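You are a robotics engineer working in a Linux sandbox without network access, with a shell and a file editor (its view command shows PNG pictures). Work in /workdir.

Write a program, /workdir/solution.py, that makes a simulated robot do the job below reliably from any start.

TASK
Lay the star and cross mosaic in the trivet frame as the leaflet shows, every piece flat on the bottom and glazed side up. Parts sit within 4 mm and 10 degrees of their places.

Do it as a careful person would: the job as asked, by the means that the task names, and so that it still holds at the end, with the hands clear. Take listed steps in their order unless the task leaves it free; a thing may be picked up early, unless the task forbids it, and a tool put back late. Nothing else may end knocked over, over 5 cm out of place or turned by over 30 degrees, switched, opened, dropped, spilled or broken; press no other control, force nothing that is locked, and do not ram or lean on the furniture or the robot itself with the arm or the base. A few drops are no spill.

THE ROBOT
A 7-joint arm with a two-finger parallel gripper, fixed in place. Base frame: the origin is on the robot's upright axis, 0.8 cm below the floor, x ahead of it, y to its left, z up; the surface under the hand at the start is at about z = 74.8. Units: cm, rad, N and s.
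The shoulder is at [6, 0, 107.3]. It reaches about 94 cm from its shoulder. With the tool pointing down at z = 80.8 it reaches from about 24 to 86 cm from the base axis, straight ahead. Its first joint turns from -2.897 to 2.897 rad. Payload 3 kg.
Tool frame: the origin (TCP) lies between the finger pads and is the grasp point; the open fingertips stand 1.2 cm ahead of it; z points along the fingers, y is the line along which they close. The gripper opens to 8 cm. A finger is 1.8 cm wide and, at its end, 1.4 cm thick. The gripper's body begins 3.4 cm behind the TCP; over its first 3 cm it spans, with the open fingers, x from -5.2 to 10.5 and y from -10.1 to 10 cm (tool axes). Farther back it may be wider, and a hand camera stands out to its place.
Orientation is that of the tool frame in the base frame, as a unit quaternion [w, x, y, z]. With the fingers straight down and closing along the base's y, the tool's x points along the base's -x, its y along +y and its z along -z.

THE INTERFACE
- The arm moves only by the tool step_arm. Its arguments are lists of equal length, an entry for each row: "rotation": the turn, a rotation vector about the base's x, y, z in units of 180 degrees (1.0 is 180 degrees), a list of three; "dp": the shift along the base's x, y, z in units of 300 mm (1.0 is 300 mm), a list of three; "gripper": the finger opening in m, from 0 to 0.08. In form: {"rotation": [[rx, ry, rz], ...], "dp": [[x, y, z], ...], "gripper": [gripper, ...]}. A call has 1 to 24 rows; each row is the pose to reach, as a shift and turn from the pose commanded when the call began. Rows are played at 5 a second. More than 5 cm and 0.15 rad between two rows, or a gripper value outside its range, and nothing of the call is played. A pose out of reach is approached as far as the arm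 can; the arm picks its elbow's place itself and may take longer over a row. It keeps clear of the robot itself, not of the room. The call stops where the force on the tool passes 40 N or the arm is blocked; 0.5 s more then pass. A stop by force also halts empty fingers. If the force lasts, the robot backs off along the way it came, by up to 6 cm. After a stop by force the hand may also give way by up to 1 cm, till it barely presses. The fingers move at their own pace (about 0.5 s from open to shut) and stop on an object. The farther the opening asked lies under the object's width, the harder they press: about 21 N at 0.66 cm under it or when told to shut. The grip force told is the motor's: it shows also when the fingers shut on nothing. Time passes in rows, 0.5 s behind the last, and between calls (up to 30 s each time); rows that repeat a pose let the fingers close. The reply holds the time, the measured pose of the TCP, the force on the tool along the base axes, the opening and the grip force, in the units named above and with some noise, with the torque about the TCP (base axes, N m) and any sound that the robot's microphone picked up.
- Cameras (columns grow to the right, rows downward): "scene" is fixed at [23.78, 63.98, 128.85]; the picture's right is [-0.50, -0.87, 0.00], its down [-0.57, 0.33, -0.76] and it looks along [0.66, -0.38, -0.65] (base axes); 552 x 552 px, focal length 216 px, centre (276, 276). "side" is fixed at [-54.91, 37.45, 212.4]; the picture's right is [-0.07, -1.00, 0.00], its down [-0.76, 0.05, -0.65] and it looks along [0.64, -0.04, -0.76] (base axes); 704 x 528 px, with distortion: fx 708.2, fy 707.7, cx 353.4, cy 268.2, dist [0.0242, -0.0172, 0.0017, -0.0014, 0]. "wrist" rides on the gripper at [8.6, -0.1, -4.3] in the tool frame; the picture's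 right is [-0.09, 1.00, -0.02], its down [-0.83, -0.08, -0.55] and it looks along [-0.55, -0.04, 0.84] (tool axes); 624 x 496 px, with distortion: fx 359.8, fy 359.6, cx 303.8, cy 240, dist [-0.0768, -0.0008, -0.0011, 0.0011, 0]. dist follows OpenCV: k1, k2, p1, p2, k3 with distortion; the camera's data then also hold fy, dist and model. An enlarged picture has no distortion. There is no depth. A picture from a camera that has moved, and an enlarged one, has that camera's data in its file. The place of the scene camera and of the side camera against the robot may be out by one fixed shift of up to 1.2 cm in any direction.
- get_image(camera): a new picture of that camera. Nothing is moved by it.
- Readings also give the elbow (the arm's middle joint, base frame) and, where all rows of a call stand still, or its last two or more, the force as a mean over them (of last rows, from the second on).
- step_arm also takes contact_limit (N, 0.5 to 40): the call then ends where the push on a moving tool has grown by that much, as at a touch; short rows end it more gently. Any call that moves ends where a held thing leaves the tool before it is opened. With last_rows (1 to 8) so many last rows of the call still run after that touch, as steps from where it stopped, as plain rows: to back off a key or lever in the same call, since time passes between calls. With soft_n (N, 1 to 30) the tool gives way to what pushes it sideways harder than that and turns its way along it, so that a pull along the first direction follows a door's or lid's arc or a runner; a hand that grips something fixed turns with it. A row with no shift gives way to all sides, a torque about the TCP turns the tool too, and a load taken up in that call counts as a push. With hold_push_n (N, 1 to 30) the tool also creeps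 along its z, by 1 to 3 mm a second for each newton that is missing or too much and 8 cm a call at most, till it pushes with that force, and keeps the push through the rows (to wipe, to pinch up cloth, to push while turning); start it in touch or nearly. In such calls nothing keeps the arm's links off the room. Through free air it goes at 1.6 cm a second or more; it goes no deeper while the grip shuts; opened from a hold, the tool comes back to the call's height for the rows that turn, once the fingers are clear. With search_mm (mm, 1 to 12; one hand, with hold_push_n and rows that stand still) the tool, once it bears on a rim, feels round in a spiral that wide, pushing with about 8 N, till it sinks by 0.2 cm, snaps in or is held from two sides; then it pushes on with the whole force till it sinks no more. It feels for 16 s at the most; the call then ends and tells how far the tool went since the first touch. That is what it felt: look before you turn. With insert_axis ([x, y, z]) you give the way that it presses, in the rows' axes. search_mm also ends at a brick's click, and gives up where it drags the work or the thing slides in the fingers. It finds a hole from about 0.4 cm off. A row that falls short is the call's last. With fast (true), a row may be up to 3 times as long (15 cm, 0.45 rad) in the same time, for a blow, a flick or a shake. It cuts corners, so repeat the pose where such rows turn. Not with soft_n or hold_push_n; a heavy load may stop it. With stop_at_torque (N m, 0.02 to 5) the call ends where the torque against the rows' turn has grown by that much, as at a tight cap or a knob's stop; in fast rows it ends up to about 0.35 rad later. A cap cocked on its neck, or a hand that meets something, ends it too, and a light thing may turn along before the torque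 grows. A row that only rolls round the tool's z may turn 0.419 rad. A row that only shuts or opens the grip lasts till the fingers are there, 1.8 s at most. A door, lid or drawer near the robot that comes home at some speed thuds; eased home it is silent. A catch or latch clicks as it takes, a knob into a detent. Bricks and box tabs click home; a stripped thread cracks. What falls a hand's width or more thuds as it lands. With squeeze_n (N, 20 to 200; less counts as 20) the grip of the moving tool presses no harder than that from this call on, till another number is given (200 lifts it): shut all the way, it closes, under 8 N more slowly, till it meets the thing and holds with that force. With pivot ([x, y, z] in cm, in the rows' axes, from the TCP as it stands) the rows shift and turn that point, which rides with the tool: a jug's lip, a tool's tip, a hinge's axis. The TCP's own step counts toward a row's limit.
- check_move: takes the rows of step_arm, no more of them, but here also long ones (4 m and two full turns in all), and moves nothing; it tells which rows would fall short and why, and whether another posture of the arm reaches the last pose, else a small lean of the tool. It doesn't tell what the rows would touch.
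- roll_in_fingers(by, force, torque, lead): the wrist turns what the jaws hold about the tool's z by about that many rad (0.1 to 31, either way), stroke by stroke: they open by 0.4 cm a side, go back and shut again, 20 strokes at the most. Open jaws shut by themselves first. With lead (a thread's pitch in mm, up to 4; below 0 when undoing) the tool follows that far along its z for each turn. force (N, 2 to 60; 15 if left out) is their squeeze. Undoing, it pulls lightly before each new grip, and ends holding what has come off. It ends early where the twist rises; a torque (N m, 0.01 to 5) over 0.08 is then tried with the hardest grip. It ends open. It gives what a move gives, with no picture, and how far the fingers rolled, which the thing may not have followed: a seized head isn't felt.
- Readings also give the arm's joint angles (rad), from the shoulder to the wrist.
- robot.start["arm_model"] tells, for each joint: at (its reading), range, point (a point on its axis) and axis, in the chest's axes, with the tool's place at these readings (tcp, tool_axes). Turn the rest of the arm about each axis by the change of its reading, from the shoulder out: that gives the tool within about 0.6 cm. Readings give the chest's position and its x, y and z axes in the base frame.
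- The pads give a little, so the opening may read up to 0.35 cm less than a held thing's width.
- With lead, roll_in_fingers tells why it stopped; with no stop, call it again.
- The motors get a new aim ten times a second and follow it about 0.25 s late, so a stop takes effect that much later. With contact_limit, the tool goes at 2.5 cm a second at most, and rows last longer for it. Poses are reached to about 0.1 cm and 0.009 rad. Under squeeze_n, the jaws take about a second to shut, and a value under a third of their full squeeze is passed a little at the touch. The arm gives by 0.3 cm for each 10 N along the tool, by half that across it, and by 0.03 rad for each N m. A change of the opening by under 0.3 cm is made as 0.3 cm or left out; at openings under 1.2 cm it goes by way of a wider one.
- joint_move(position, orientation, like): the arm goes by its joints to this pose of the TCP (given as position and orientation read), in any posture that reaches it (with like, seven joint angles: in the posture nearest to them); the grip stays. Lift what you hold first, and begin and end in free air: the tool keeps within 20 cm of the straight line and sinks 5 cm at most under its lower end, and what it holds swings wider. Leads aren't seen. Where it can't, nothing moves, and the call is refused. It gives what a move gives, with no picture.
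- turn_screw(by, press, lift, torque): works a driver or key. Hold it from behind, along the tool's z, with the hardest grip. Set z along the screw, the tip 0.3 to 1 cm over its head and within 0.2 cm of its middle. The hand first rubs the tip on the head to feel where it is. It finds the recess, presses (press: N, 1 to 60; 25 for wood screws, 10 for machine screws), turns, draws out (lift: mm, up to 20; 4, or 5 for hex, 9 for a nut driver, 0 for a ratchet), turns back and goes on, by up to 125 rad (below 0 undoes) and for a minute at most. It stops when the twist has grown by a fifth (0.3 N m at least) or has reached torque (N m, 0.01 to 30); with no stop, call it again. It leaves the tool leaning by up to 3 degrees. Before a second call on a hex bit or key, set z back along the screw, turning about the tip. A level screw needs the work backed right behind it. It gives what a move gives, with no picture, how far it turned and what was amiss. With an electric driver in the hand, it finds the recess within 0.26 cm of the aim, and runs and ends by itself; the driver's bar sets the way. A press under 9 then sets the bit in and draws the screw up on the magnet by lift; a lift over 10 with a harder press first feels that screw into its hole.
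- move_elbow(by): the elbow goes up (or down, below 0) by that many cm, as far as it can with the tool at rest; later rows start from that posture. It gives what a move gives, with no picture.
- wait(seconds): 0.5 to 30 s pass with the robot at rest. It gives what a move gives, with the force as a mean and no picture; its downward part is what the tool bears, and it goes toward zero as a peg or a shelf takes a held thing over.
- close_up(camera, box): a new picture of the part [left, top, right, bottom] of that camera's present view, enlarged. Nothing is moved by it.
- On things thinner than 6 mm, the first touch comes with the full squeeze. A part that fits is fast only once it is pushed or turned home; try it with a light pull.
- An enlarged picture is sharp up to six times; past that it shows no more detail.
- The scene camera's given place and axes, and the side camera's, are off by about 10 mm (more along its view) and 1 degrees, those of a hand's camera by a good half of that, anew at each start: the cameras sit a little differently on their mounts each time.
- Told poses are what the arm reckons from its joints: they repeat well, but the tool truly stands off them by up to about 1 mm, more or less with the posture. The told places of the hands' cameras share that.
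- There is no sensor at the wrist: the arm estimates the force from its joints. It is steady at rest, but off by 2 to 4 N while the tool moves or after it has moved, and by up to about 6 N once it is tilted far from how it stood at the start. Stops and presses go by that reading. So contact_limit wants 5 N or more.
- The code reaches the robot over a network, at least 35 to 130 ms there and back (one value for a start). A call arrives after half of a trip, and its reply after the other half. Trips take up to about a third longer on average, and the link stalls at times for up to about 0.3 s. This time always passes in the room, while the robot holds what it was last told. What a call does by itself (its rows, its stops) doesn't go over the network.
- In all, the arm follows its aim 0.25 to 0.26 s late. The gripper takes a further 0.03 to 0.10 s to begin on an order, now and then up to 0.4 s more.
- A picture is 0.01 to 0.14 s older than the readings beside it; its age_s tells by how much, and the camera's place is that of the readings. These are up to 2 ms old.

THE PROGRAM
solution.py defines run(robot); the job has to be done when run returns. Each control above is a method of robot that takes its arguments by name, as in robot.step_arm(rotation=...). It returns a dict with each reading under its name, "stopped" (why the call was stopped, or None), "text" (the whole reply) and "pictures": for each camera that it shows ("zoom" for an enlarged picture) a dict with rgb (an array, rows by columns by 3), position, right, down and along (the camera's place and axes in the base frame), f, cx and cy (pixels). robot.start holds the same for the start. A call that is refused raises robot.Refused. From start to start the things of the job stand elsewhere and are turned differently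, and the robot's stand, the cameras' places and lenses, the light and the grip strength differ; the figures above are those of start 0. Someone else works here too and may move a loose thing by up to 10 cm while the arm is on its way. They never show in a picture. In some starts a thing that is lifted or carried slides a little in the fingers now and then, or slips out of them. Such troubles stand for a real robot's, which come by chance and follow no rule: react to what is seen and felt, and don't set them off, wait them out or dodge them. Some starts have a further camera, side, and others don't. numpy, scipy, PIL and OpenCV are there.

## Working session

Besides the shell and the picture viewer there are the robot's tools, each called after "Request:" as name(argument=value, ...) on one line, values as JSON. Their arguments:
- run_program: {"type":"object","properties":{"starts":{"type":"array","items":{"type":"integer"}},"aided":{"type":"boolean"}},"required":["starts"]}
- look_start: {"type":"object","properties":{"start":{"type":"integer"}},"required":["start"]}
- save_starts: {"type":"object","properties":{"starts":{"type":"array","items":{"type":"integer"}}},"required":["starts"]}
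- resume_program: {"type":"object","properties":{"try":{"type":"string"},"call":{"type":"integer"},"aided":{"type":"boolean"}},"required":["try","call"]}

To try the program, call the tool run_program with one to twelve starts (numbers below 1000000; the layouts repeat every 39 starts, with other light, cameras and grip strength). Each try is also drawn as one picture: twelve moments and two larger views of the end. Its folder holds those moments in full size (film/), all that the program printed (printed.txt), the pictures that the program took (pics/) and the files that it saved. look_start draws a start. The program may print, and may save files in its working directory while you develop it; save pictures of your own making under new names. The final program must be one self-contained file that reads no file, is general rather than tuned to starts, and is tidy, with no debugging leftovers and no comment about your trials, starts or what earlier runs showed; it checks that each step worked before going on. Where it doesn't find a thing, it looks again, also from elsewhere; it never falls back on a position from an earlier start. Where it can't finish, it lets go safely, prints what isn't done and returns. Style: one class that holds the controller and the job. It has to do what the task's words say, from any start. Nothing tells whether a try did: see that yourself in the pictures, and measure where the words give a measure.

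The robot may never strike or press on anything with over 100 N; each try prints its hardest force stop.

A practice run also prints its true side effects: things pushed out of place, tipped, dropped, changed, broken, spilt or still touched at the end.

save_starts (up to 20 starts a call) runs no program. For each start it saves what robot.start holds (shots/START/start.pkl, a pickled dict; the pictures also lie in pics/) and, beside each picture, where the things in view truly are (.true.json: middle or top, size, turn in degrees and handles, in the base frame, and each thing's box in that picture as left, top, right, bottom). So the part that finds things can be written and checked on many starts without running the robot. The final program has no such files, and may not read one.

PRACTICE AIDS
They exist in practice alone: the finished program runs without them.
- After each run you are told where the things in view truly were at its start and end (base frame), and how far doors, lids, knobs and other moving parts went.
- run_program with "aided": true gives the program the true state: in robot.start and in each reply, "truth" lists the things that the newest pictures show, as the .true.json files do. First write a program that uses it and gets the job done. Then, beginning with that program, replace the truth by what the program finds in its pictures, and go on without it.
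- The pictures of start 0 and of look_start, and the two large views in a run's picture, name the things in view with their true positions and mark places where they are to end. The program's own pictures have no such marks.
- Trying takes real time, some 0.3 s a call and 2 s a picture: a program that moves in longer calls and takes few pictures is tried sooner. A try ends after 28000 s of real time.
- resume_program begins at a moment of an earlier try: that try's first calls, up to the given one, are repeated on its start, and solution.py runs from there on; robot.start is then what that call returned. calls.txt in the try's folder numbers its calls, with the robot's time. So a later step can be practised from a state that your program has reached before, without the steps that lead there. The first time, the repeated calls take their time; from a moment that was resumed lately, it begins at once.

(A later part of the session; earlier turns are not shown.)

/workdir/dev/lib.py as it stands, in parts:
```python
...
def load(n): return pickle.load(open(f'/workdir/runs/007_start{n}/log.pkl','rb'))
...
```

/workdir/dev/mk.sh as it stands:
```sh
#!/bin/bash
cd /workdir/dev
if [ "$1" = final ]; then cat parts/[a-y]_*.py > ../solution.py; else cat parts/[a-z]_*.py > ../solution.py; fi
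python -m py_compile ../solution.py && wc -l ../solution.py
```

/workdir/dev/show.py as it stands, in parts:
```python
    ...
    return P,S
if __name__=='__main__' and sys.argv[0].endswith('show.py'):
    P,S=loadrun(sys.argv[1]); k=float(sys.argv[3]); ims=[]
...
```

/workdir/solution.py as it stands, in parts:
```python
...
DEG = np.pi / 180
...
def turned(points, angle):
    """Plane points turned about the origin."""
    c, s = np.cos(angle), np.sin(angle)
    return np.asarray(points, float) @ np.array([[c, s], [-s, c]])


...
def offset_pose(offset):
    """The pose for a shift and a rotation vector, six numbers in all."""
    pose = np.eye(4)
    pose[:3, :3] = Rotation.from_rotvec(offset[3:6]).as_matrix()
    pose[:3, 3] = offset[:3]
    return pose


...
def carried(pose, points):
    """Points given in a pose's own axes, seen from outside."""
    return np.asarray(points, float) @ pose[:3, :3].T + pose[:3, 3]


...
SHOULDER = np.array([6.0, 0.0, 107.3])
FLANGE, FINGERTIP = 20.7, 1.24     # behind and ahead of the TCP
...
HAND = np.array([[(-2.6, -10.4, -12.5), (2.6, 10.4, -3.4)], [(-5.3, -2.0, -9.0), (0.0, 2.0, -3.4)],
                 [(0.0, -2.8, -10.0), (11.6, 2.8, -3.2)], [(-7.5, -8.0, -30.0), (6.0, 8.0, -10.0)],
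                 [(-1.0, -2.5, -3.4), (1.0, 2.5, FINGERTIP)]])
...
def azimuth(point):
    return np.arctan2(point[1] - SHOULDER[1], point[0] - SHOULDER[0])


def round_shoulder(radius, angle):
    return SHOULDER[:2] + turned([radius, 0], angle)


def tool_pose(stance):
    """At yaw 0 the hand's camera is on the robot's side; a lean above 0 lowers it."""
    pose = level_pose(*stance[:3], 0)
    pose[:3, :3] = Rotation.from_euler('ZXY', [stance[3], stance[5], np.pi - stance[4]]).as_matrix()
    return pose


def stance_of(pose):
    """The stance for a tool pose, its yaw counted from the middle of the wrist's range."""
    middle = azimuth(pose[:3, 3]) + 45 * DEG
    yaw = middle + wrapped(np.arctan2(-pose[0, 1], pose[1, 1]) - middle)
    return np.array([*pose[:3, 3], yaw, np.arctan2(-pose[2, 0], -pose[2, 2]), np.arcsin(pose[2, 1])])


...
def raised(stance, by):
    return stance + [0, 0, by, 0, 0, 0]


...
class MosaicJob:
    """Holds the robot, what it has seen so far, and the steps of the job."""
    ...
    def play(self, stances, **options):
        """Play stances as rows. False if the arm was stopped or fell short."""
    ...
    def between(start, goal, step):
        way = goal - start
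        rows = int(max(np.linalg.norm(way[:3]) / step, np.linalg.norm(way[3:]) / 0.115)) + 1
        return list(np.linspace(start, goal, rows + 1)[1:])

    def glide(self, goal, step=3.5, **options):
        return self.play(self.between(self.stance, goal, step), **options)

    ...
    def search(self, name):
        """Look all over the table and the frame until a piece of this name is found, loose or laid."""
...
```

View /workdir/runs/022_start49/film.png

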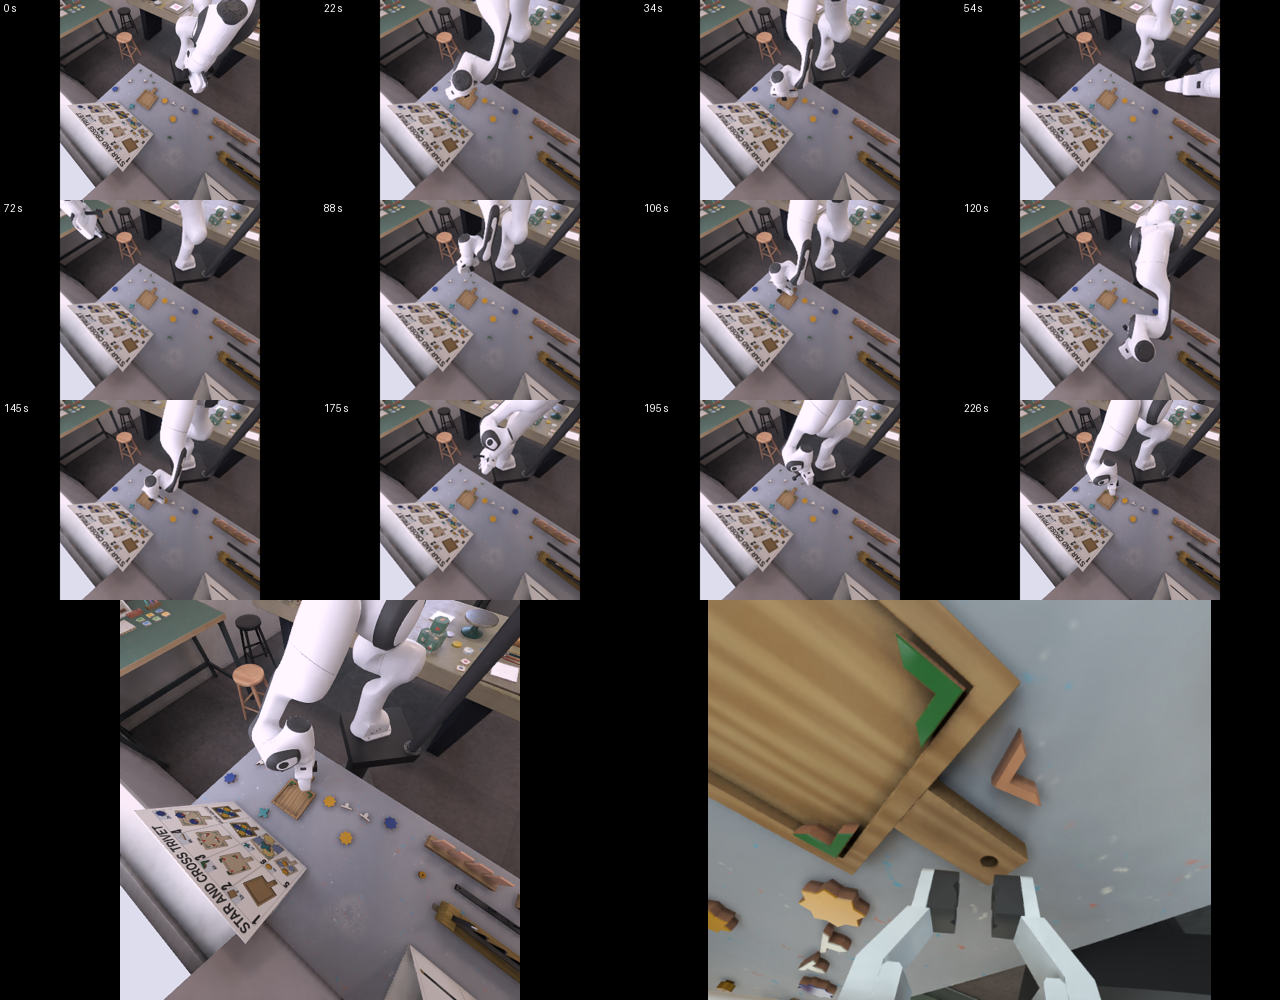

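```bash
cd /workdir && sed -n 118,200p runs/022_start49/log.txt | cut -c1-230; python - <<'E'
import pickle
s=pickle.load(open('shots/0/start.pkl','rb'))
import pprint; pprint.pprint(s['arm_model'], width=200)
E
```

```text
 138.1 c97 locate_frame -> True P(47.53 36.86 74.34 y-43.2 t0.0)
 139.3 c98    move S(40.49 37.73 79.05 y47.1 l-2.1 r-0.1) err [-0.29 -0.06  0.1 ] [ 0.12 -0.11 -0.12] gap 0.57 F [0.80, -0.60, -1.10] j [0.94, 0.44, -0.09]
 140.3 c99    move S(40.50 37.73 78.85 y47.1 l-2.1 r-0.1) err [-0.34 -0.19 -0.25] [ 0.12 -0.   -0.16] gap 0.57 F [0.90, -0.70, -1.70] j [0.93, 0.45, -0.09]
 141.1 c100    move S(40.51 37.74 78.66 y47.1 l-2.1 r-0.1) err [-0.44  0.43 -0.  ] [ 0.12 -0.   -0.16] gap 0.57 F [1.70, -1.20, -0.40] j [0.93, 0.45, -0.09]
 142.1 c101    move S(40.52 37.71 78.46 y47.1 l-2.1 r-0.1) err [-0.44  0.4   0.05] [ 0.12 -0.   -0.16] gap 0.57 F [2.40, -0.20, -0.40] j [0.93, 0.46, -0.09]
 145.1 c102    move S(40.53 37.70 77.29 y47.1 l-2.1 r-0.1) err [-0.08  0.42 -0.33] [ 0.12 -0.11 -0.12] gap 0.57 F [-0.10, 0.20, -0.40] j [0.93, 0.49, -0.08]
 146.1 c104    snap view25
 146.1 c104    fit corner [ 0.01 -0.01 -0.01 -0.    0.01 -0.  ] [0.73] [0.87]
 146.1 c104 lower S(40.49 37.73 77.04 y47.1 l-2.1 r-0.1) 0.25 -> True off mm [ 0.41  0.14 -0.23]
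 147.4 c105    move S(40.53 37.70 77.29 y47.1 l-2.1 r-0.1) err [ 0.02  0.42 -0.23] [ 0.12 -0.   -0.16] gap 1.39 F [0.00, 0.30, -0.60] j [0.93, 0.49, -0.08]
 147.4 c105 set_fingers 1.37 -> 1.39
 148.8 c106    move S(40.53 37.70 78.79 y47.1 l-2.1 r-0.1) err [-0.38 -0.08 -0.33] [ 0.12 -0.   -0.16] gap 1.39 F [-0.50, 2.10, -1.50] j [0.93, 0.45, -0.09]
 150.0 c107    move S(40.53 37.70 85.79 y47.1 l-2.1 r-0.1) err [-0.58 -0.08  0.07] [ 0.12 -0.   -0.16] gap 1.39 F [0.20, 1.10, -1.30] j [0.94, 0.27, -0.10]
 150.0 c107 lay <corner P(-6.40 -6.40 0.80 y0.0 t0.0)> P(-6.40 -6.40 0.80 y0.0 t0.0) -> True
 151.1 c109    snap view26
 151.1 c109    fit frame [ 0.06  0.1  -0.04  0.    0.   -0.  ] [0.8] [0.97]
 151.1 c109 locate_frame -> True P(47.54 36.86 74.33 y-43.3 t0.0)
 151.1 c110    snap view27
 151.1 c110 inspect corner 0 [view27] RES P dz 0.00 FIT [-3.34  0.96  0.    0.    0.    0.04] [1.] [0.92] off 0.12
 151.1 c110 plan [<corner P(40.59 21.24 74.33 y-164.1 t0.0)>, <corner P(53.10 2.90 74.33 y105.7 t0.0)>] -> [<corner P(40.59 21.24 74.33 y-164.1 t0.0)>, <P(1.93 -0.45 1.85 y180.0 t0.0) 0.71 0.00>, <corner P(6.40 6.40 0.80 y180.0 t0
 154.5 c111    move S(39.66 28.61 84.51 y124.7 l-1.0 r-0.0) err [ 0.13 -0.09  0.12] [ 0.27 -0.23 -0.1 ] gap 2.09 F [0.20, 0.90, -0.30] j [0.66, 0.15, 0.04]
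 157.4 c112    move S(38.86 20.28 83.33 y195.9 l0.0 r0.0) err [ 0.42 -0.17 -0.21] [ 0.11 -0.    0.  ] gap 2.09 F [-1.20, 1.50, -1.00] j [0.39, 0.07, 0.15]
 158.2 c113    move S(38.86 20.28 83.18 y195.9 l0.0 r0.0) err [ 0.22 -0.17  0.32] [-0. -0.  0.] gap 2.09 F [-0.60, 1.60, -0.60] j [0.40, 0.08, 0.15]
 159.2 c115    snap view28
 159.2 c115    fit corner [0.89 0.48 0.   0.   0.   0.03] [1.] [0.97]
 160.8 c116    move S(38.79 20.20 78.68 y196.0 l0.0 r0.0) err [0.29 0.26 0.12] [-0.15  0.11 -0.02] gap 2.09 F [-0.20, 0.60, 1.00] j [0.48, 0.24, 0.05]
 164.0 c117    move S(38.79 20.20 76.18 y196.0 l0.0 r0.0) err [ 0.19 -0.34  0.02] [-0.15 -0.    0.  ] gap 2.09 F [-0.50, 1.00, -0.30] j [0.50, 0.34, 0.03]
 165.2 c118    move S(38.79 20.20 76.18 y196.0 l0.0 r0.0) err [ 0.09 -0.34  0.02] [-0.15 -0.    0.  ] gap 0.00 F [-0.60, 1.20, -0.30] j [0.50, 0.34, 0.03]
 165.2 c118 set_fingers 0 -> 0.00
 165.2 c118 note_mishap S(38.79 20.20 76.18 y196.0 l0.0 r0.0) -> None
 166.4 c119    move S(38.79 20.20 76.18 y196.0 l0.0 r0.0) err [ 0.09 -0.34  0.02] [-0.15 -0.    0.  ] gap 2.10 F [-0.50, 1.20, -0.30] j [0.50, 0.34, 0.03]
 166.4 c119 set_fingers 2.11 -> 2.10
 168.2 c120    move S(38.79 20.20 81.18 y196.0 l0.0 r0.0) err [0.39 0.06 0.62] [-0.15 -0.    0.  ] gap 2.10 F [-1.00, 0.30, -1.20] j [0.43, 0.15, 0.10]
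 168.2 c120 take <corner P(40.52 21.17 74.33 y-164.0 t0.0)> <P(1.93 -0.45 1.85 y180.0 t0.0) 0.71 0.00> -> False
 169.0 c121    move S(38.79 20.20 83.33 y196.0 l0.0 r0.0) err [-0.71  0.26 -0.41] [-0.15 -0.    0.  ] gap 0.00 F [0.50, 1.40, -1.50] j [0.42, 0.07, 0.12]
 171.3 c122    move S(30.89 15.25 92.29 y196.0 l-36.0 r0.0) err [ 0.07 -0.15 -0.1 ] [-0.07 -0.1   0.  ] gap 0.00 F [0.30, 0.90, -0.50] j [0.29, -0.52, 0.05]
 172.4 c124    snap view29
 174.9 c125 !! STOP S(38.17 21.74 90.26 y117.8 l-36.0 r0.0) at S(32.74 16.94 91.74 y176.1 l-35.9 r0.1) None [-0.40, 2.40, 1.50] ["row 4 (row 4: the arm would meet the robot's body; short by 0.8 cm and 0.122 rad)"]
 174.9 c126    move_elbow [-0.45, -0.65, 1.07, 2.82, -2.31, -0.22, -0.05]
 178.0 c127 !! STOP S(38.17 21.74 90.26 y117.8 l-36.0 r0.0) at S(35.94 19.63 90.80 y141.6 l-36.1 r-0.2) None [0.60, -0.50, -0.80] ['row 6 (row 6: joint 5, 6 at its end (1 is at the shoulder); short by 0.6 cm and 0.07 rad)']
 178.0 c127 note_mishap S(38.17 21.74 90.26 y117.8 l-36.0 r0.0) -> None
 179.1 c129    snap view30
 179.1 c129    fit frame [ 0.28  0.56 -0.04  0.    0.    0.  ] [0.67] [0.94]
 179.1 c129 locate_frame -> True P(47.60 36.88 74.33 y-43.2 t0.0)
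 179.1 c129 notice_tumbled [view29, view30] corner [39.86 19.98 75.53] -> None [<corner P(53.01 2.93 74.33 y106.9 t0.0)>, <corner P(31.79 23.89 74.33 y-159.2 t0.0)>]
 179.1 c129 look_for corner [39.86 19.98 75.49] -> None
 179.1 c129 plan [<corner P(53.01 2.93 74.33 y106.9 t0.0)>, <corner P(31.79 23.89 74.33 y-159.2 t0.0)>] -> [<corner P(53.01 2.93 74.33 y106.9 t0.0)>, <P(1.93 -0.45 1.85 y180.0 t0.0) 0.71 0.00>, <corner P(6.40 6.40 0.80 y180.0 t0.0
 181.2 c130 !! STOP S(52.01 4.64 83.33 y106.9 l0.0 r0.0) at S(45.27 10.86 86.54 y121.7 l-15.1 r-1.0) None [1.20, 0.10, 0.20] ['row 5 (row 5: joint 5, 6 at its end (1 is at the shoulder); short by 1.0 cm and 0.035 rad)']
 181.2 c131    move_elbow [-1.96, -0.54, 2.24, 2.17, -2.85, -0.57, 1.15]
 183.1 c132 !! STOP S(52.01 4.64 83.33 y106.9 l0.0 r0.0) at S(46.53 9.58 86.06 y118.9 l-12.0 r-2.0) None [-0.50, 1.30, 1.10] ['row 2 (row 2: joint 5, 6 at its end (1 is at the shoulder); short by 2.1 cm and 0.07 rad)']
 183.1 c132 note_mishap S(52.01 4.64 83.33 y106.9 l0.0 r0.0) -> None
 183.1 c132 take <corner P(53.01 2.93 74.33 y106.9 t0.0)> <P(1.93 -0.45 1.85 y180.0 t0.0) 0.71 0.00> -> False
 184.4 c133 !! STOP S(45.20 11.26 92.29 y118.9 l-36.0 r0.0) at S(46.44 9.72 86.35 y119.0 l-13.1 r-1.7) None [0.90, 0.70, 0.70] ['row 1 (row 1: joint 5, 6 at its end (1 is at the shoulder); short by 1.4 cm and 0.087 rad)']
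 184.4 c134    move_elbow [-2.10, -0.52, 2.33, 2.14, -2.87, -0.57, 1.16]
 186.1 c135 !! STOP S(45.20 11.26 92.29 y118.9 l-36.0 r0.0) at S(46.38 9.75 86.61 y118.9 l-14.2 r-2.0) None [-1.10, 2.30, -0.20] ['row 1 (row 1: joint 5, 6 at its end (1 is at the shoulder); short by 1.3 cm and 0.087 rad)']
 186.1 c135 note_mishap S(45.20 11.26 92.29 y118.9 l-36.0 r0.0) -> None
 187.2 c137    snap view31
 188.1 c138 !! STOP S(50.92 1.52 91.18 y118.9 l4.0 r0.0) at S(46.81 8.80 87.32 y119.0 l-12.3 r-2.7) None [0.90, 1.60, -2.00] ['row 1 (row 1: joint 5, 6 at its end (1 is at the shoulder); short by 2.3 cm and 0.07 rad)']
 188.1 c139    move_elbow [-2.12, -0.48, 2.31, 2.15, -2.86, -0.57, 1.11]
 189.8 c140 !! STOP S(50.92 1.52 91.18 y118.9 l4.0 r0.0) at S(47.11 8.12 87.98 y118.8 l-10.6 r-3.5) None [0.70, -1.10, -1.00] ['row 1 (row 1: joint 5, 6 at its end (1 is at the shoulder); short by 0.9 cm and 0.035 rad)']
 189.8 c140 note_mishap S(50.92 1.52 91.18 y118.9 l4.0 r0.0) -> None
 190.8 c142    snap view32
 190.8 c142    fit frame [-0.43  0.97  0.01  0.    0.    0.01] [0.42] [0.89]
 190.8 c142 locate_frame -> True P(47.63 36.98 74.33 y-43.2 t0.0)
 190.8 c142 notice_tumbled [view31, view32] corner [51.8   3.57 75.53] -> None [<corner P(31.79 23.89 74.33 y-159.2 t0.0)>, <corner P(53.03 2.87 74.33 y105.6 t0.0)>]
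 190.8 c142 look_for corner [51.8   3.57 75.49] -> None
 190.8 c142 plan [<corner P(31.79 23.89 74.33 y-159.2 t0.0)>, <corner P(53.03 2.87 74.33 y105.6 t0.0)>] -> [<corner P(31.79 23.89 74.33 y-159.2 t0.0)>, <P(1.93 -0.45 1.85 y180.0 t0.0) 0.71 0.00>, <corner P(6.40 6.40 0.80 y180.0 t0
 194.6 c143    move S(30.15 22.79 83.33 y200.8 l0.0 r0.0) err [-0.66 -0.26 -0.81] [ 0.39 -0.13 -0.09] gap 2.10 F [0.60, -0.40, -0.10] j [-1.78, -0.39, 2.40]
 195.3 c144    move S(30.15 22.79 83.18 y200.8 l0.0 r0.0) err [-0.46 -0.36 -0.38] [ 0.28 -0.15 -0.2 ] gap 2.10 F [-0.20, 0.50, 0.10] j [-1.79, -0.39, 2.40]
 196.4 c146    snap view33
 196.4 c146    fit corner [0.66 0.34 0.   0.   0.   0.02] [1.] [0.96]
 198.0 c147    move S(30.10 22.73 78.68 y200.9 l0.0 r0.0) err [-0.6  -0.8  -0.78] [ 0.16 -0.04 -0.23] gap 2.10 F [-0.80, 2.60, -0.10] j [-1.91, -0.49, 2.49]
 201.2 c148    move S(30.10 22.73 76.18 y200.9 l0.0 r0.0) err [-0.1  -0.   -0.48] [ 0.16 -0.15 -0.2 ] gap 2.10 F [-0.30, 0.50, 0.10] j [-2.01, -0.54, 2.59]
 202.4 c149    move S(30.10 22.73 76.18 y200.9 l0.0 r0.0) err [-0.1  -0.   -0.48] [ 0.16 -0.15 -0.2 ] gap 0.59 F [-0.40, 0.50, 0.10] j [-2.01, -0.54, 2.59]
 202.4 c149 set_fingers 0 -> 0.59
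 204.2 c150    move S(30.10 22.73 79.36 y200.9 l0.0 r0.0) err [-0.5  -0.6  -0.41] [ 0.16 -0.04 -0.23] gap 0.57 F [0.10, 0.70, -2.10] j [-1.86, -0.48, 2.44]
 204.2 c150 take <corner P(31.74 23.84 74.33 y-159.1 t0.0)> <P(1.93 -0.45 1.85 y180.0 t0.0) 0.71 0.00> -> True
 205.0 c151    move S(30.10 22.73 79.36 y200.9 l0.0 r0.0) err [-0.3  -0.6  -0.52] [ 0.16 -0.15 -0.2 ] gap 0.57 F [0.40, 0.60, -2.30] j [-1.86, -0.48, 2.44]
 206.8 c152 !! STOP S(43.19 31.01 79.36 y166.7 l0.0 r0.0) at S(39.26 28.51 79.27 y177.3 l-0.1 r-0.2) None [0.20, 0.70, -0.30] ['row 6 (row 6: joint 3, 5, 6 at its end (1 is at the shoulder); short by 0.8 cm and 0.035 rad)']
 206.8 c153    move_elbow [-2.22, -0.64, 2.85, 1.97, -2.81, -0.57, 0.45]
 208.4 c154 !! STOP S(43.19 31.01 79.36 y166.7 l0.0 r0.0) at S(39.31 28.48 79.28 y176.8 l-0.1 r-0.2) None [0.10, 1.00, 0.10] ['row 1 (row 1: joint 3, 5, 6 at its end (1 is at the shoulder); short by 1.4 cm and 0.052 rad)']
 208.4 c154 note_mishap S(43.19 31.01 79.36 y166.7 l0.0 r0.0) -> None
 208.4 c154 lay <corner P(6.40 6.40 0.80 y180.0 t0.0)> P(6.40 6.40 0.80 y180.0 t0.0) -> False
{'at': [0.13648, -0.25779, 0.03002, 2.48308, 0.00977, 0.91665, 0.1597],
 'axis': [[0.0, 0.0, 1.0], [-0.136, 0.9907, 0.0], [-0.2526, -0.0347, 0.967], [-0.1647, 0.9863, -0.0077], [0.7833, 0.1261, -0.6088], [-0.1589, 0.9873, 0.0], [-0.0003, 0.0, -1.0]],
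 'point': [[6.0, 0.0, 0.0], [6.0, 0.0, 0.0], [-1.98, -1.1, 30.56], [5.88, 0.23, 32.66], [40.91, 5.95, 15.83], [40.91, 5.95, 15.83], [49.59, 7.35, 5.12]],
 'range': [[-2.86234, 2.86234], [-1.72788, 1.72788], [-2.86234, 2.86234], [0.10472, 3.03687], [-2.86234, 2.86234], [-0.57596, 3.12414], [-3.64774, 2.07694]],
 'slides': [False, False, False, False, False, False, False],
 'tcp': [49.59, 7.35, -4.88],
 'tool_axes': [[-1.0, 0.0001, 0.0003], [0.0001, 1.0, 0.0], [-0.0003, 0.0, -1.0]]}
```

```bash
cd /workdir && sed -n 24,36p runs/022_start54/log.txt | cut -c1-260; sed -n 120,130p runs/022_start49/calls.txt | cut -c1-300
```

```text
  29.1 c19    snap view5
  29.1 c19    fit frame [-3.66 -4.3   5.34 -0.08  0.09  0.13] [1.] [0.99]
  29.1 c19    fit frame [-1.14  0.12  0.29 -0.08  0.09 -0.21] [1.] [0.99]
  29.1 c19    fit frame [-0.66 -0.77  0.35  0.08 -0.09  0.06] [1.] [0.79]
  29.1 c19 fit_mount -> True 4 P(-0.29 -0.03 1.06 y-0.3 t0.4) P(64.59 35.85 74.38 y-32.0 t0.0) 1.0348
  32.3 c20    move S(64.59 35.85 83.38 y71.5 l0.0 r0.0) err [0.95 0.13 0.81] [-0.17  0.25 -0.04] gap 0.00 F [-0.80, -0.50, 0.40] j [0.42, 0.73, 0.15]
  33.1 c21    move S(64.59 35.85 80.45 y71.5 l0.0 r0.0) err [ 0.65 -0.27  0.73] [-0.01  0.23  0.12] gap 0.00 F [-1.00, -1.10, 1.90] j [0.43, 0.78, 0.14]
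  35.9 c22    move S(64.59 35.85 77.15 y71.5 l0.0 r0.0) err [ 0.35 -0.27 -0.07] [-0.01  0.07  0.09] gap 0.00 F [-1.00, 0.30, 2.10] j [0.43, 0.85, 0.13]
  40.1 c23 !! STOP S(64.59 35.85 75.55 y71.5 l0.0 r0.0) at S(64.63 35.80 76.32 y71.4 l0.1 r-0.1) stopped in row 19: the force on the tool passed its limit at 40 N (the readings are from after the stop); the commanded pose is now the measured one [-1.00, -1.40,
  41.3 c24    move S(64.59 35.85 84.45 y71.5 l0.0 r0.0) err [ 0.05  0.13 -0.47] [-0.01  0.09 -0.07] gap 0.00 F [-0.50, -0.90, 0.70] j [0.41, 0.71, 0.15]
  41.3 c24 touch_floor -> 75.08
  42.2 c25    move S(63.31 37.51 86.25 y71.5 l0.0 r0.0) err [-0.07  0.61 -0.33] [-0.01  0.09 -0.07] gap 0.00 F [-1.90, -1.10, 1.60] j [0.44, 0.67, 0.16]
  43.2 c27    snap view6
120 168.2 s step_arm
121 169.0 s step_arm
122 171.3 s step_arm
123 172.4 s wait
124 172.5 s get_image
125 174.9 s step_arm
126 175.8 s move_elbow
127 178.0 s step_arm
128 179.1 s wait
129 179.2 s get_image
130 181.2 s step_arm
```

```bash
cd /workdir && cp solution.py dev/old/v6_tail.py && cat dev/parts/[a-e]_*.py > solution.py && cat >> solution.py <<'E'


def run(robot):
    np.set_printoptions(precision=2, suppress=True, linewidth=250)
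    robot.start.setdefault('pictures', {})
    if 'wrist' not in robot.start['pictures']:
        robot.start['pictures'] = robot.get_image(camera='wrist')['pictures']
    job = MosaicJob(robot)
    def S(*a): return np.r_[a[:3], np.array(a[3:]) * DEG]
    def rep(tag):
        r = job.reading
        print(tag, job.stance[:3], job.stance[3:] / DEG, np.array(r['joint angles']), np.array(r['elbow']), r['stopped'], [v for k, v in r.items() if 'reach' in k])
    rep('start')
    home = job.stance.copy()
    goal = S(38.17, 21.74, 90.26, 117.8, -36, 0)
    p = tool_pose(goal)
    r = robot.check_move(rotation=[(Rotation.from_matrix(p[:3, :3] @ job.commanded[:3, :3].T).as_rotvec() / np.pi).tolist()], dp=[((p[:3, 3] - job.commanded[:3, 3]) / 30).tolist()], gripper=[0.0])
    print({k: v for k, v in r.items() if k != 'pictures'})
    for row in job.between(job.stance, goal, 4.0):
        job.play([row]); rep('row')
    job.reading = robot.move_elbow(by=20); rep('elbow')
    job.glide(raised(job.stance, 10)); rep('up')
    a = azimuth(job.stance)
    g = np.r_[round_shoulder(50, a), 105, a + 45 * DEG, 0, 0]
    p = tool_pose(g)
    try:
        job.reading = robot.joint_move(position=p[:3, 3].tolist(), orientation=np.roll(Rotation.from_matrix(p[:3, :3]).as_quat(), 1).tolist(), like=[a, 0, 0, 2.2, 0, 0.9, -0.78])
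        print(job.reading['text'])
    except robot.Refused as e:
        print('refused', e)
    rep('joint_move')
E
```

```text
(no output)
```

Request:
resume_program(try="022_start49", call=124, aided=true)

```text
start 49: the program crashed; ended at 181 s after 11 calls; force stops 0; side effects: none; picture: runs/023_start49/film.png
truly, at the start (base frame, cm): trivet frame middle [45.2, 34.4, 75.1], turned -43.0 degrees; corner piece middle [39.5, 19.3, 74.9], turned -164.0 degrees; edge piece middle [16.9, 49.5, 74.9], turned 133.0 degrees; star piece middle [7.1, 54.2, 74.9], turned -54.0 degrees; corner piece middle [51.2, 3.9, 74.9], turned 106.0 degrees; edge piece middle [47.9, 16.5, 74.9], turned -151.0 degrees; star piece middle [31.7, 40.7, 74.9], turned -147.0 degrees; corner piece middle [33.2, 71.7, 74.9], turned 25.0 degrees; edge piece middle [24.2, 43.6, 74.9], turned 152.0 degrees; star piece middle [77.0, 22.2, 74.9], turned 28.0 degrees; corner piece middle [40.9, 11.6, 74.9], turned 117.0 degrees; edge piece middle [61.9, 15.6, 74.9], turned 38.0 degrees; star piece middle [27.5, 57.7, 74.9], turned -97.0 degrees; cross piece middle [61.5, 41.8, 74.9], turned 120.0 degrees
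truly, at the end (base frame, cm): trivet frame middle [45.2, 34.4, 75.1], turned -43.0 degrees; corner piece middle [30.9, 22.0, 74.9], turned -159.0 degrees; edge piece middle [16.9, 49.5, 74.9], turned 133.0 degrees; star piece middle [7.1, 54.2, 74.9], turned -54.0 degrees; corner piece middle [51.2, 3.9, 74.9], turned 106.0 degrees; edge piece middle [47.9, 16.5, 74.9], turned -151.0 degrees; star piece middle [31.7, 40.7, 74.9], turned -147.0 degrees; corner piece middle [41.0, 36.7, 75.7], turned -43.0 degrees; edge piece middle [24.2, 43.6, 74.9], turned 152.0 degrees; star piece middle [77.0, 22.2, 74.9], turned 28.0 degrees; corner piece middle [47.6, 30.3, 75.7], turned 48.0 degrees; edge piece middle [61.9, 15.6, 74.9], turned 38.0 degrees; star piece middle [27.5, 57.7, 74.9], turned -97.0 degrees; cross piece middle [61.5, 41.8, 74.9], turned 120.0 degrees
oot_top_z': [74.3, 75.5]}]}
row [31.48 15.79 92.12] [189.44 -36.09   0.  ] [ 0.11 -0.52  0.28  3.03 -2.05  0.   -0.84] [ -3.01   1.32 138.7 ] None []
row [32.09 16.33 91.95] [182.93 -36.08   0.  ] [-0.25 -0.57  0.79  2.91 -2.25 -0.12 -0.34] [ -4.41   8.61 137.1 ] None []
row [32.7  16.87 91.78] [176.41 -36.08   0.  ] [-0.45 -0.66  1.07  2.83 -2.29 -0.22 -0.07] [ -5.4  13.6 134.7] None []
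row [33.3  17.41 91.61] [169.9  -36.07   0.  ] [-0.59 -0.73  1.25  2.74 -2.38 -0.3   0.21] [ -5.62  17.2  132.5 ] None []
row [33.91 17.95 91.44] [163.39 -36.06   0.  ] [-0.69 -0.84  1.35  2.68 -2.31 -0.39  0.28] [ -6.    20.4  129.81] None []
row [34.52 18.49 91.28] [156.88 -36.05   0.  ] [-0.78 -0.96  1.42  2.62 -2.26 -0.51  0.38] [ -6.19  23.51 126.39] None []
row [35.13 19.04 91.11] [150.36 -36.04   0.  ] [-0.86 -0.98  1.51  2.52 -2.37 -0.57  0.62] [ -4.71  24.99 125.32] None []
row [35.74 19.58 90.94] [143.85 -36.03   0.  ] [-0.95 -0.85  1.68  2.39 -2.73 -0.57  1.1 ] [ -1.3   24.49 127.59] None []
row [35.95 19.68 90.76] [140.9  -35.41  -0.87] [-1.   -0.79  1.75  2.36 -2.85 -0.57  1.29] [  0.21  24.08 128.49] None ['row 1 (row 1: joint 5, 6 at its end (1 is at the shoulder); short by 0.6 cm and 0.07 rad)']
Traceback (most recent call last):
  File "solution.py", line 1503, in run
    job.play([row]); rep('row')
    ~~~~~~~~^^^^^^^
  File "solution.py", line 680, in play
    self.reading = self.robot.step_arm(
                   ~~~~~~~~~~~~~~~~~~~^
Refused: row 1 steps farther than a row can; nothing moved
```

```bash
cd /workdir && cut -c1-900 runs/023_start49/printed.txt | head -5; grep -h move_elbow runs/02[0-2]*/log.txt runs/01[7-9]*/log.txt | awk '{print $4,$5,$6,$7,$8,$9,$10}' | sort -t, -k2 -n | head -12; grep -h move_elbow runs/022*/log.txt | wc -l
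```

```text
start [30.87 15.25 92.29] [195.95 -36.1    0.  ] [ 0.28 -0.52  0.05  3.04 -2.23  0.01 -0.85] [ -2.19  -1.99 138.81] None []
{'stopped': None, 'text': 'would fall short: row 1 (row 1: joint 5, 6 at its end (1 is at the shoulder); short by 3.1 cm and 0.419 rad; another posture of the arm reaches the last pose)', 'would fall short': 'row 1 (row 1: joint 5, 6 at its end (1 is at the shoulder); short by 3.1 cm and 0.419 rad; another posture of the arm reaches the last pose)', 'truth': [{'name': 'trivet frame', 'centre': [45.2, 34.4, 75.1], 'size': [14.8, 21.6, 1.5], 'yaw': -43.0, 'tilt': 0, 'foot_top_z': [74.3, 75.9]}, {'name': 'corner piece', 'centre': [30.9, 22.0, 74.9], 'size': [2.8, 2.8, 1.2], 'yaw': -159.0, 'tilt': 0, 'foot_top_z': [74.3, 75.5]}, {'name': 'edge piece', 'centre': [16.9, 49.5, 74.9], 'size': [5.7, 2.9, 1.2], 'yaw': 133.0, 'tilt': 0, 'foot_top_z': [74.3, 75.5]}, {'name': 'star piece', 'centre': [7.1, 54.2, 74.9], 'size': [5.9, 5.9, 1.2], 'yaw': -54.0, 'tilt': 0, 'foot_top_z': [74.3, 75.5]}, {'na
row [31.48 15.79 92.12] [189.44 -36.09   0.  ] [ 0.11 -0.52  0.28  3.03 -2.05  0.   -0.84] [ -3.01   1.32 138.7 ] None []
row [32.09 16.33 91.95] [182.93 -36.08   0.  ] [-0.25 -0.57  0.79  2.91 -2.25 -0.12 -0.34] [ -4.41   8.61 137.1 ] None []
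row [32.7  16.87 91.78] [176.41 -36.08   0.  ] [-0.45 -0.66  1.07  2.83 -2.29 -0.22 -0.07] [ -5.4  13.6 134.7] None []
[-0.45, -0.65, 1.07, 2.82, -2.31, -0.22, -0.05]
[-2.23, -0.65, 2.82, 1.95, -2.79, -0.57, 0.45]
[-2.23, -0.65, 2.83, 1.96, -2.80, -0.58, 0.45]
[-2.22, -0.64, 2.85, 1.97, -2.81, -0.57, 0.45]
[-2.23, -0.64, 2.85, 1.97, -2.81, -0.58, 0.45]
[-1.96, -0.54, 2.24, 2.17, -2.85, -0.57, 1.15]
[-2.10, -0.52, 2.33, 2.14, -2.87, -0.57, 1.16]
[-2.12, -0.48, 2.31, 2.15, -2.86, -0.57, 1.11]
[1.32, -0.40, -0.12, 3.03, -1.49, 0.33, -1.17]
[0.76, -0.21, 0.85, 2.70, -0.57, 0.88, -0.83]
[-1.37, 0.20, 1.36, 2.48, -2.43, -0.04, -1.08]
[0.07, 0.22, 0.46, 2.63, -0.29, 0.32, -2.35]
59
```

```bash
cd /workdir && dev/mk.sh final >/dev/null && cat > dev/t20.py <<'E'
import re, glob, sys, numpy as np
sys.path.insert(0,'/workdir')
from solution import *
np.set_printoptions(precision=2, suppress=True, linewidth=200)
def nominal(stance):
    p = tool_pose(stance)[:3,2]
    fl = stance[:3]-FLANGE*p-SHOULDER
    stretch = np.hypot(fl @ p, np.linalg.norm(np.cross(fl, p)) - 8.8)
    az = np.arctan2(fl[1],fl[0])
    radial, side = turned(p[:2], -az)
    pitch = np.arctan2(radial, -p[2])
    w = np.array([np.hypot(*fl[:2])-8.8*np.cos(pitch), fl[2]-8.8*np.sin(pitch)])
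    d = np.linalg.norm(w)
    aw = np.arccos(np.clip((39.28**2+d*d-32.66**2)/(2*39.28*d),-1,1))
    bend = np.pi/2-pitch-(np.arctan2(-w[1],w[0])+aw+0.2116)
    return stretch, d, bend/DEG, np.arcsin(side)/DEG
rows=[]
for f in sorted(glob.glob('runs/0[12][0-9]_*/log.txt')):
    if f<'runs/017': continue
    L=open(f).read().split('\n')
    for i,l in enumerate(L):
        m=re.search(r'move S\((\S+) (\S+) (\S+) y(\S+) l(\S+) r(\S+)\).* j (\[.*\])',l)
        if m:
            s=np.array(list(map(float,m.groups()[:6]))); s[3:]*=DEG
            n=nominal(s)
            if n[0]<30 or (n[2]<15 and abs(n[3])>8): rows.append((f[5:-8],l.split()[1],n,m.group(7),s, L[i+1][10:70]))
seen=set()
for r in rows:
    key=(r[0],round(r[2][0]/4),round(r[2][3]/10))
    if key in seen: continue
    seen.add(key); print(r[0],r[1],np.array(r[2]).round(0),r[3],r[4][:3].round(0),(r[4][3:5]/DEG).round(0), r[5][:60] if 'move S' not in r[5] else '')
E
python dev/t20.py | cut -c1-190 | head -70
```

```text
017_start1 c335 [55. 55. 15. 19.] [0.40, 0.74, 0.31] [58. 44. 80.] [85. 25.] 7    snap view116
017_start1 c357 [ 47.  47.  -1. -27.] [1.06, 0.54, -0.41] [55. 38. 84.] [175. -35.] 
017_start1 c358 [ 54.  54.   9. -28.] [1.00, 0.67, -0.26] [56. 47. 84.] [175. -35.] 
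017_start1 c362 [ 55.  55.   5. -28.] [1.02, 0.78, -0.28] [56. 47. 79.] [175. -35.] 
017_start1 c842 [ 50.  50.   6. -22.] [0.57, 0.43, -0.14] [67. 30. 93.] [173. -36.] 4    snap view345
017_start17 c384 [ 57.  57.   7. -17.] [0.89, 0.83, 0.15] [41. 62. 78.] [208. -28.] 6    snap view87
017_start17 c391 [ 46.  46.   2. -24.] [0.94, 0.36, 0.14] [35. 56. 92.] [207. -36.] 3    snap view88
017_start18 c176 [ 57.  57.  -5. -12.] [1.07, 0.87, -0.31] [54. 55. 80.] [210. -35.] 8    snap view41
017_start18 c180 [ 57.  58. -22. -17.] [1.43, 1.15, -0.76] [55. 55. 76.] [210. -46.] 0 set_fingers 1.46 -> 1.46
017_start18 c183 [ 45.  45.  -4. -14.] [1.33, 0.39, -0.55] [47. 49. 93.] [210. -36.] 5    snap view42
017_start19 c334 [ 57.  58.   5. -11.] [0.07, 0.84, -0.09] [79.  2. 79.] [160. -28.] 6    snap view96
017_start19 c338 [ 57.  57. -21. -18.] [0.65, 1.17, -0.80] [78.  2. 76.] [160. -44.] 8 set_fingers 2.52 -> 2.52
017_start19 c340 [ 54.  54. -15. -18.] [0.62, 0.91, -0.76] [78.  2. 84.] [160. -44.] 0 put_down -> None
017_start19 c341 [ 48.  48.  -1. -16.] [0.43, 0.45, -0.45] [72.  4. 92.] [160. -36.] 3    snap view97
017_start19 c529 [ 44.  44.   4. -27.] [0.61, 0.30, -0.28] [63. 20. 92.] [157. -36.] 1    snap view156
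017_start23 c279 [28. 28. 18. -0.] [-0.23, 0.02, 0.98] [32. 26. 84.] [229.   0.] 
017_start23 c597 [ 46.  46.  10. -29.] [1.04, 0.32, -0.46] [58. 33. 93.] [167. -36.] 9    snap view201
017_start23 c643 [ 54.  54.  10. -27.] [0.98, 0.62, -0.48] [67. 35. 89.] [167. -36.] 
017_start24 c306 [ 51.  51.  13. -28.] [1.25, 0.46, -0.15] [38. 59. 92.] [196. -36.] 8    snap view65
017_start24 c942 [ 43.  43.   4. -31.] [0.94, 0.37, -0.41] [56. 28. 87.] [159. -36.] 
017_start24 c943 [ 36.  36.   9. -35.] [1.11, 0.18, -0.30] [43. 32. 87.] [159. -36.] 
017_start3 c646 [ 44.  45.  -4. -19.] [0.74, 0.39, -0.47] [65. 22. 91.] [172. -36.] 8    snap view242
017_start7 c345 [ 51.  52.  -5. -33.] [0.82, 0.65, -0.19] [60. 39. 82.] [172. -42.] 
017_start7 c346 [ 70.  70.  13. -16.] [0.13, 1.26, 0.13] [92. 18. 82.] [172. -42.] 
017_start7 c347 [ 70.  71.  13. -16.] [0.14, 1.37, 0.12] [92. 18. 78.] [172. -42.] 
017_start7 c351 [ 65.  65.  -5. -15.] [0.24, 1.14, -0.16] [85. 15. 76.] [172. -42.] 
017_start7 c353 [ 55.  56.   5. -15.] [0.16, 0.61, 0.05] [78. 18. 91.] [172. -36.] 5    snap view118
017_start7 c431 [45. 45. -8. -8.] [0.60, 0.42, -0.46] [69. 13. 91.] [180. -36.] 3    snap view133
017_start7 c677 [ 46.  46.   6. -28.] [0.61, 0.35, 0.07] [55. 38. 91.] [174. -36.] 9    snap view248
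017_start8 c367 [24. 24. 12. -0.] [1.05, -0.03, -0.03] [23. 27. 83.] [-23.   0.] 
018_start19 c338 [ 57.  57.  -5. -14.] [0.21, 0.87, -0.29] [79.  2. 79.] [160. -35.] 0    snap view74
018_start19 c342 [ 57.  57. -25. -20.] [0.76, 1.32, -0.99] [78.  2. 75.] [160. -48.] 2 set_fingers 2.52 -> 2.52
018_start19 c344 [ 54.  54. -20. -20.] [0.76, 1.06, -0.97] [78.  2. 84.] [160. -48.] 4 put_down -> None
018_start19 c345 [ 48.  48.  -1. -16.] [0.35, 0.44, -0.36] [72.  4. 92.] [160. -36.] 7    snap view75
018_start24 c72 [29. 29. 22.  0.] [1.98, -0.24, -0.92] [22. 36. 90.] [246.  -6.]     snap view18
018_start24 c319 [ 51.  52.  13. -28.] [1.28, 0.46, -0.19] [38. 59. 92.] [196. -36.] 1    snap view67
018_start25 c14 [41. 41. 10. -8.] [-0.23, 0.27, 0.46] [59. 16. 90.] [175. -20.]     snap view4
018_start25 c83 [28. 28. 15. -0.] [0.27, 0.03, 0.20] [38. 17. 83.] [-66.   0.] 
018_start27 c19 [43. 43. 12. -9.] [-0.33, 0.35, 0.62] [61. 19. 90.] [175. -20.]     move_elbow [-0.09, 0.30, 0.38, 2.29, -0.77, 0.33, -2.09]
018_start27 c253 [30. 30. 18. -0.] [0.90, 0.05, 0.01] [29. 30. 84.] [22.  0.] 
018_start30 c58 [26. 26. 13. -0.] [0.48, 0.02, 0.12] [34. 19. 82.] [8. 0.] 
018_start30 c62 [27. 27.  3. -0.] [0.53, 0.23, 0.04] [34. 19. 78.] [8. 0.] 
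018_start31 c14 [37. 37.  7. -9.] [-0.93, 0.18, 0.44] [ 53. -21.  89.] [133. -20.]     snap view4
018_start31 c57 [24. 24. 15.  0.] [-0.72, -0.08, 0.18] [ 33. -17.  84.] [140.   0.] 
018_start31 c160 [29. 29. 18. -0.] [-0.06, 0.04, -0.48] [ 38. -20.  84.] [-63.   0.] 
018_start32 c188 [27. 27. 15.  0.] [0.18, 0.01, 0.51] [33. 23. 83.] [198.   0.] 
018_start7 c263 [ 51.  52.  -5. -33.] [0.84, 0.65, -0.21] [60. 39. 82.] [172. -42.] 
018_start7 c264 [ 70.  70.  13. -16.] [0.13, 1.26, 0.12] [92. 18. 82.] [172. -42.] 
018_start7 c265 [ 70.  71.  13. -16.] [0.14, 1.38, 0.11] [92. 18. 78.] [172. -42.] 
018_start7 c269 [ 65.  65.  -4. -15.] [0.25, 1.15, -0.17] [85. 15. 76.] [172. -42.] 
018_start7 c271 [ 55.  56.   6. -15.] [0.17, 0.61, 0.05] [78. 18. 91.] [172. -36.] 3    snap view58
019_start12 c99 [29. 29. 15.  0.] [0.42, 0.10, 0.01] [41. 16. 82.] [68.  0.] 
019_start28 c325 [25. 25. 15.  0.] [0.48, -0.05, -0.03] [36. 15. 84.] [109.   0.] 
019_start28 c330 [27. 27. -0.  0.] [0.48, 0.28, -0.01] [36. 15. 76.] [109.   0.] 
019_start33 c15 [43. 43. 12. -9.] [-0.26, 0.36, 0.64] [59. 24. 89.] [181. -20.]     move_elbow [-0.00, 0.31, 0.38, 2.29, -0.78, 0.32, -2.09]
019_start34 c18 [44. 44. 12. -8.] [-0.23, 0.41, 0.65] [59. 26. 89.] [185. -20.]     move_elbow [-0.08, 0.37, 0.50, 2.24, -0.88, 0.35, -2.07]
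019_start34 c252 [29. 29. 14.  0.] [0.02, 0.13, 0.62] [35. 25. 82.] [208.   0.] 
019_start35 c208 [23. 23. 12.  0.] [0.48, -0.04, 0.01] [34. 15. 82.] [151.   0.] 
019_start37 c17 [40. 40.  9. -9.] [0.21, 0.23, 0.28] [53. 29. 89.] [189. -20.]     snap view5
019_start37 c58 [22. 22. 11.  0.] [0.52, -0.07, 0.26] [28. 21. 83.] [55.  0.] 
019_start6 c17 [32. 32.  4. -9.] [0.42, 0.04, 0.10] [44. 27. 90.] [193. -20.]     snap view5
019_start6 c461 [ 25.  26. -24. -19.] [0.84, 0.00, -0.26] [40. 26. 89.] [193. -36.] 3    snap view113
020_start0 c501 [ 47.  47.  14. -20.] [1.03, 0.61, -0.35] [51. 35. 77.] [-27.  21.] 
020_start10 c14 [38. 38.  9. -9.] [0.31, 0.20, 0.44] [43. 39. 90.] [204. -20.]     snap view4
020_start10 c128 [29. 29. 17.  0.] [-0.16, 0.06, 0.47] [42. 12. 83.] [117.   0.] 
020_start13 c55 [27. 27. 16. -0.] [0.48, 0.03, 0.09] [36. 19. 83.] [32.  0.] 
020_start13 c481 [ 27.  27.   4. -32.] [-0.01, -0.17, 0.41] [45. 15. 92.] [150. -36.] 3    snap view161
020_start14 c14 [38. 38.  8. -8.] [0.06, 0.20, 0.45] [51. 29. 90.] [191. -20.]     snap view4
020_start14 c593 [ 39.  39.   8. -34.] [0.76, 0.24, -0.01] [47. 33. 87.] [160. -36.] 5    snap view199
020_start2 c202 [ 52.  52.   4. -20.] [0.90, 0.71, -0.20] [55. 44. 78.] [180. -28.] 4    snap view44
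```

```bash
cd /workdir && grep -n 'move_elbow \[-1.37\|move_elbow \[1.32, -0.40' runs/0*/log.txt | cut -c1-120; cat > dev/t21.py <<'E'
import sys, pickle, numpy as np
sys.path.insert(0,'/workdir')
from solution import *
np.set_printoptions(precision=2, suppress=True, linewidth=200)
M=pickle.load(open('shots/0/start.pkl','rb'))['arm_model']
def fk(q):
    T=np.eye(4)
    for a,p,d in zip(M['axis'],M['point'],np.subtract(q,M['at'])):
        R=offset_pose([0,0,0,*(np.array(a)/np.linalg.norm(a)*d)]); R[:3,3]=p-R[:3,:3]@p; T=T@R
    E=np.eye(4); E[:3,:3]=np.array(M['tool_axes']).T; E[:3,3]=M['tcp']
    T=T@E; T[2,3]+=107.3; return T
def ik(pose, like):
    f=lambda q: np.r_[(fk(q)[:3,3]-pose[:3,3]), 30*Rotation.from_matrix(fk(q)[:3,:3]@pose[:3,:3].T).as_rotvec(), 0.02*(q-like)]
    return least_squares(f, like).x
if __name__=='__main__':
  C=np.array([c for box in HAND[[0,1,2,4]] for c in itertools.product(*box.T)])
  for q in ([0.28,-0.52,0.05,3.04,-2.23,0.01,-0.85],[-1.,-0.79,1.75,2.36,-2.85,-0.57,1.29],[-2.10,-0.52,2.33,2.14,-2.87,-0.57,1.16],[-2.22,-0.64,2.85,1.97,-2.81,-0.57,0.45],[-1.37,0.20,1.36,2.48,-2.43,-0.04,-1.08]):
    s=stance_of(fk(q)); a=azimuth(s); print('from',s[:3],s[3:]/DEG)
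    for r,z in ((50,s[2]+10),(50,100),(50,110)):
        g=np.r_[round_shoulder(r,a),z,s[3],0,0]
        q2=ik(tool_pose(g),np.array([a,0,0,2.3,0,0.8,a-s[3]]))
        path=[fk(np.array(q)+(q2-q)*t) for t in np.linspace(0,1,40)]
        print('   ',r,round(z),q2,'lowest',min(carried(p,C)[:,2].min() for p in path).round(1),'start lowest',carried(path[0],C)[:,2].min().round(1),'max r',max(np.linalg.norm(p[:2,3]-SHOULDER[:2]) for p in path).round(0),'tilt',max(np.degrees(np.arccos(-p[2,2])) for p in path).round(0))
E
python dev/t21.py
```

```text
runs/018_start24/log.txt:71: 105.7 c68    move_elbow [1.32, -0.40, -0.12, 3.03, -1.49, 0.33, -1.17]
runs/020_start4/log.txt:638: 485.0 c487    move_elbow [-1.37, 0.20, 1.36, 2.48, -2.43, -0.04, -1.08]
from [30.84 15.09 92.26] [195.41 -35.98  -0.28]
    50 102 [ 0.55 -0.08  0.    2.3   0.    0.93 -2.86] lowest 90.7 start lowest 90.7 max r 50.0 tilt 44.0
    50 100 [ 0.55 -0.05  0.    2.33  0.    0.87 -2.86] lowest 90.7 start lowest 90.7 max r 50.0 tilt 42.0
    50 110 [ 0.55 -0.16  0.    2.18  0.    1.12 -2.86] lowest 90.7 start lowest 90.7 max r 50.0 tilt 48.0
from [36.05 19.66 90.82] [140.82 -35.51  -1.06]
    50 101 [ 0.58 -0.06 -0.    2.32  0.    0.89 -1.88] lowest 89.2 start lowest 89.2 max r 58.0 tilt 66.0
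    50 100 [ 0.58 -0.05 -0.    2.33  0.    0.87 -1.88] lowest 89.2 start lowest 89.2 max r 58.0 tilt 66.0
    50 110 [ 0.58 -0.16 -0.    2.18  0.    1.12 -1.88] lowest 89.2 start lowest 89.2 max r 58.0 tilt 74.0
from [46.35  9.59 86.22] [118.84 -13.34  -1.55]
    50 96 [ 0.23  0.01 -0.    2.36  0.    0.77 -1.84] lowest 84.7 start lowest 84.7 max r 61.0 tilt 59.0
    50 100 [ 0.23 -0.05 -0.    2.33  0.    0.87 -1.84] lowest 84.7 start lowest 84.7 max r 61.0 tilt 62.0
    50 110 [ 0.23 -0.16 -0.    2.18  0.    1.12 -1.84] lowest 84.7 start lowest 84.7 max r 63.0 tilt 70.0
from [39.22 28.77 79.23] [177.4   -0.15  -0.44]
    50 89 [ 0.71  0.15 -0.    2.4   0.    0.59 -2.38] lowest 78.0 start lowest 78.0 max r 63.0 tilt 58.0
    50 100 [ 0.71 -0.05 -0.    2.33  0.    0.87 -2.38] lowest 78.0 start lowest 78.0 max r 64.0 tilt 64.0
    50 110 [ 0.71 -0.16 -0.    2.18  0.    1.12 -2.38] lowest 78.0 start lowest 78.0 max r 66.0 tilt 72.0
from [50.58  8.64 92.78] [197.45 -35.87  -0.26]
    50 103 [ 0.19 -0.09  0.    2.29  0.    0.94 -3.25] lowest 91.2 start lowest 91.2 max r 55.0 tilt 40.0
    50 100 [ 0.19 -0.05  0.    2.33  0.    0.87 -3.25] lowest 91.2 start lowest 91.2 max r 55.0 tilt 38.0
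    50 110 [ 0.19 -0.16  0.    2.18  0.    1.12 -3.25] lowest 91.2 start lowest 91.2 max r 57.0 tilt 44.0/workdir/dev/t21.py:23: RuntimeWarning: invalid value encountered in arccos
  print('   ',r,round(z),q2,'lowest',min(carried(p,C)[:,2].min() for p in path).round(1),'start lowest',carried(path[0],C)[:,2].min().round(1),'max r',max(np.linalg.norm(p[:2,3]-SHOULDER[:2]) for p in path).round(0),'tilt',max(np.degrees(np.arccos(-p[2,2])) for p in path).round(0))
```

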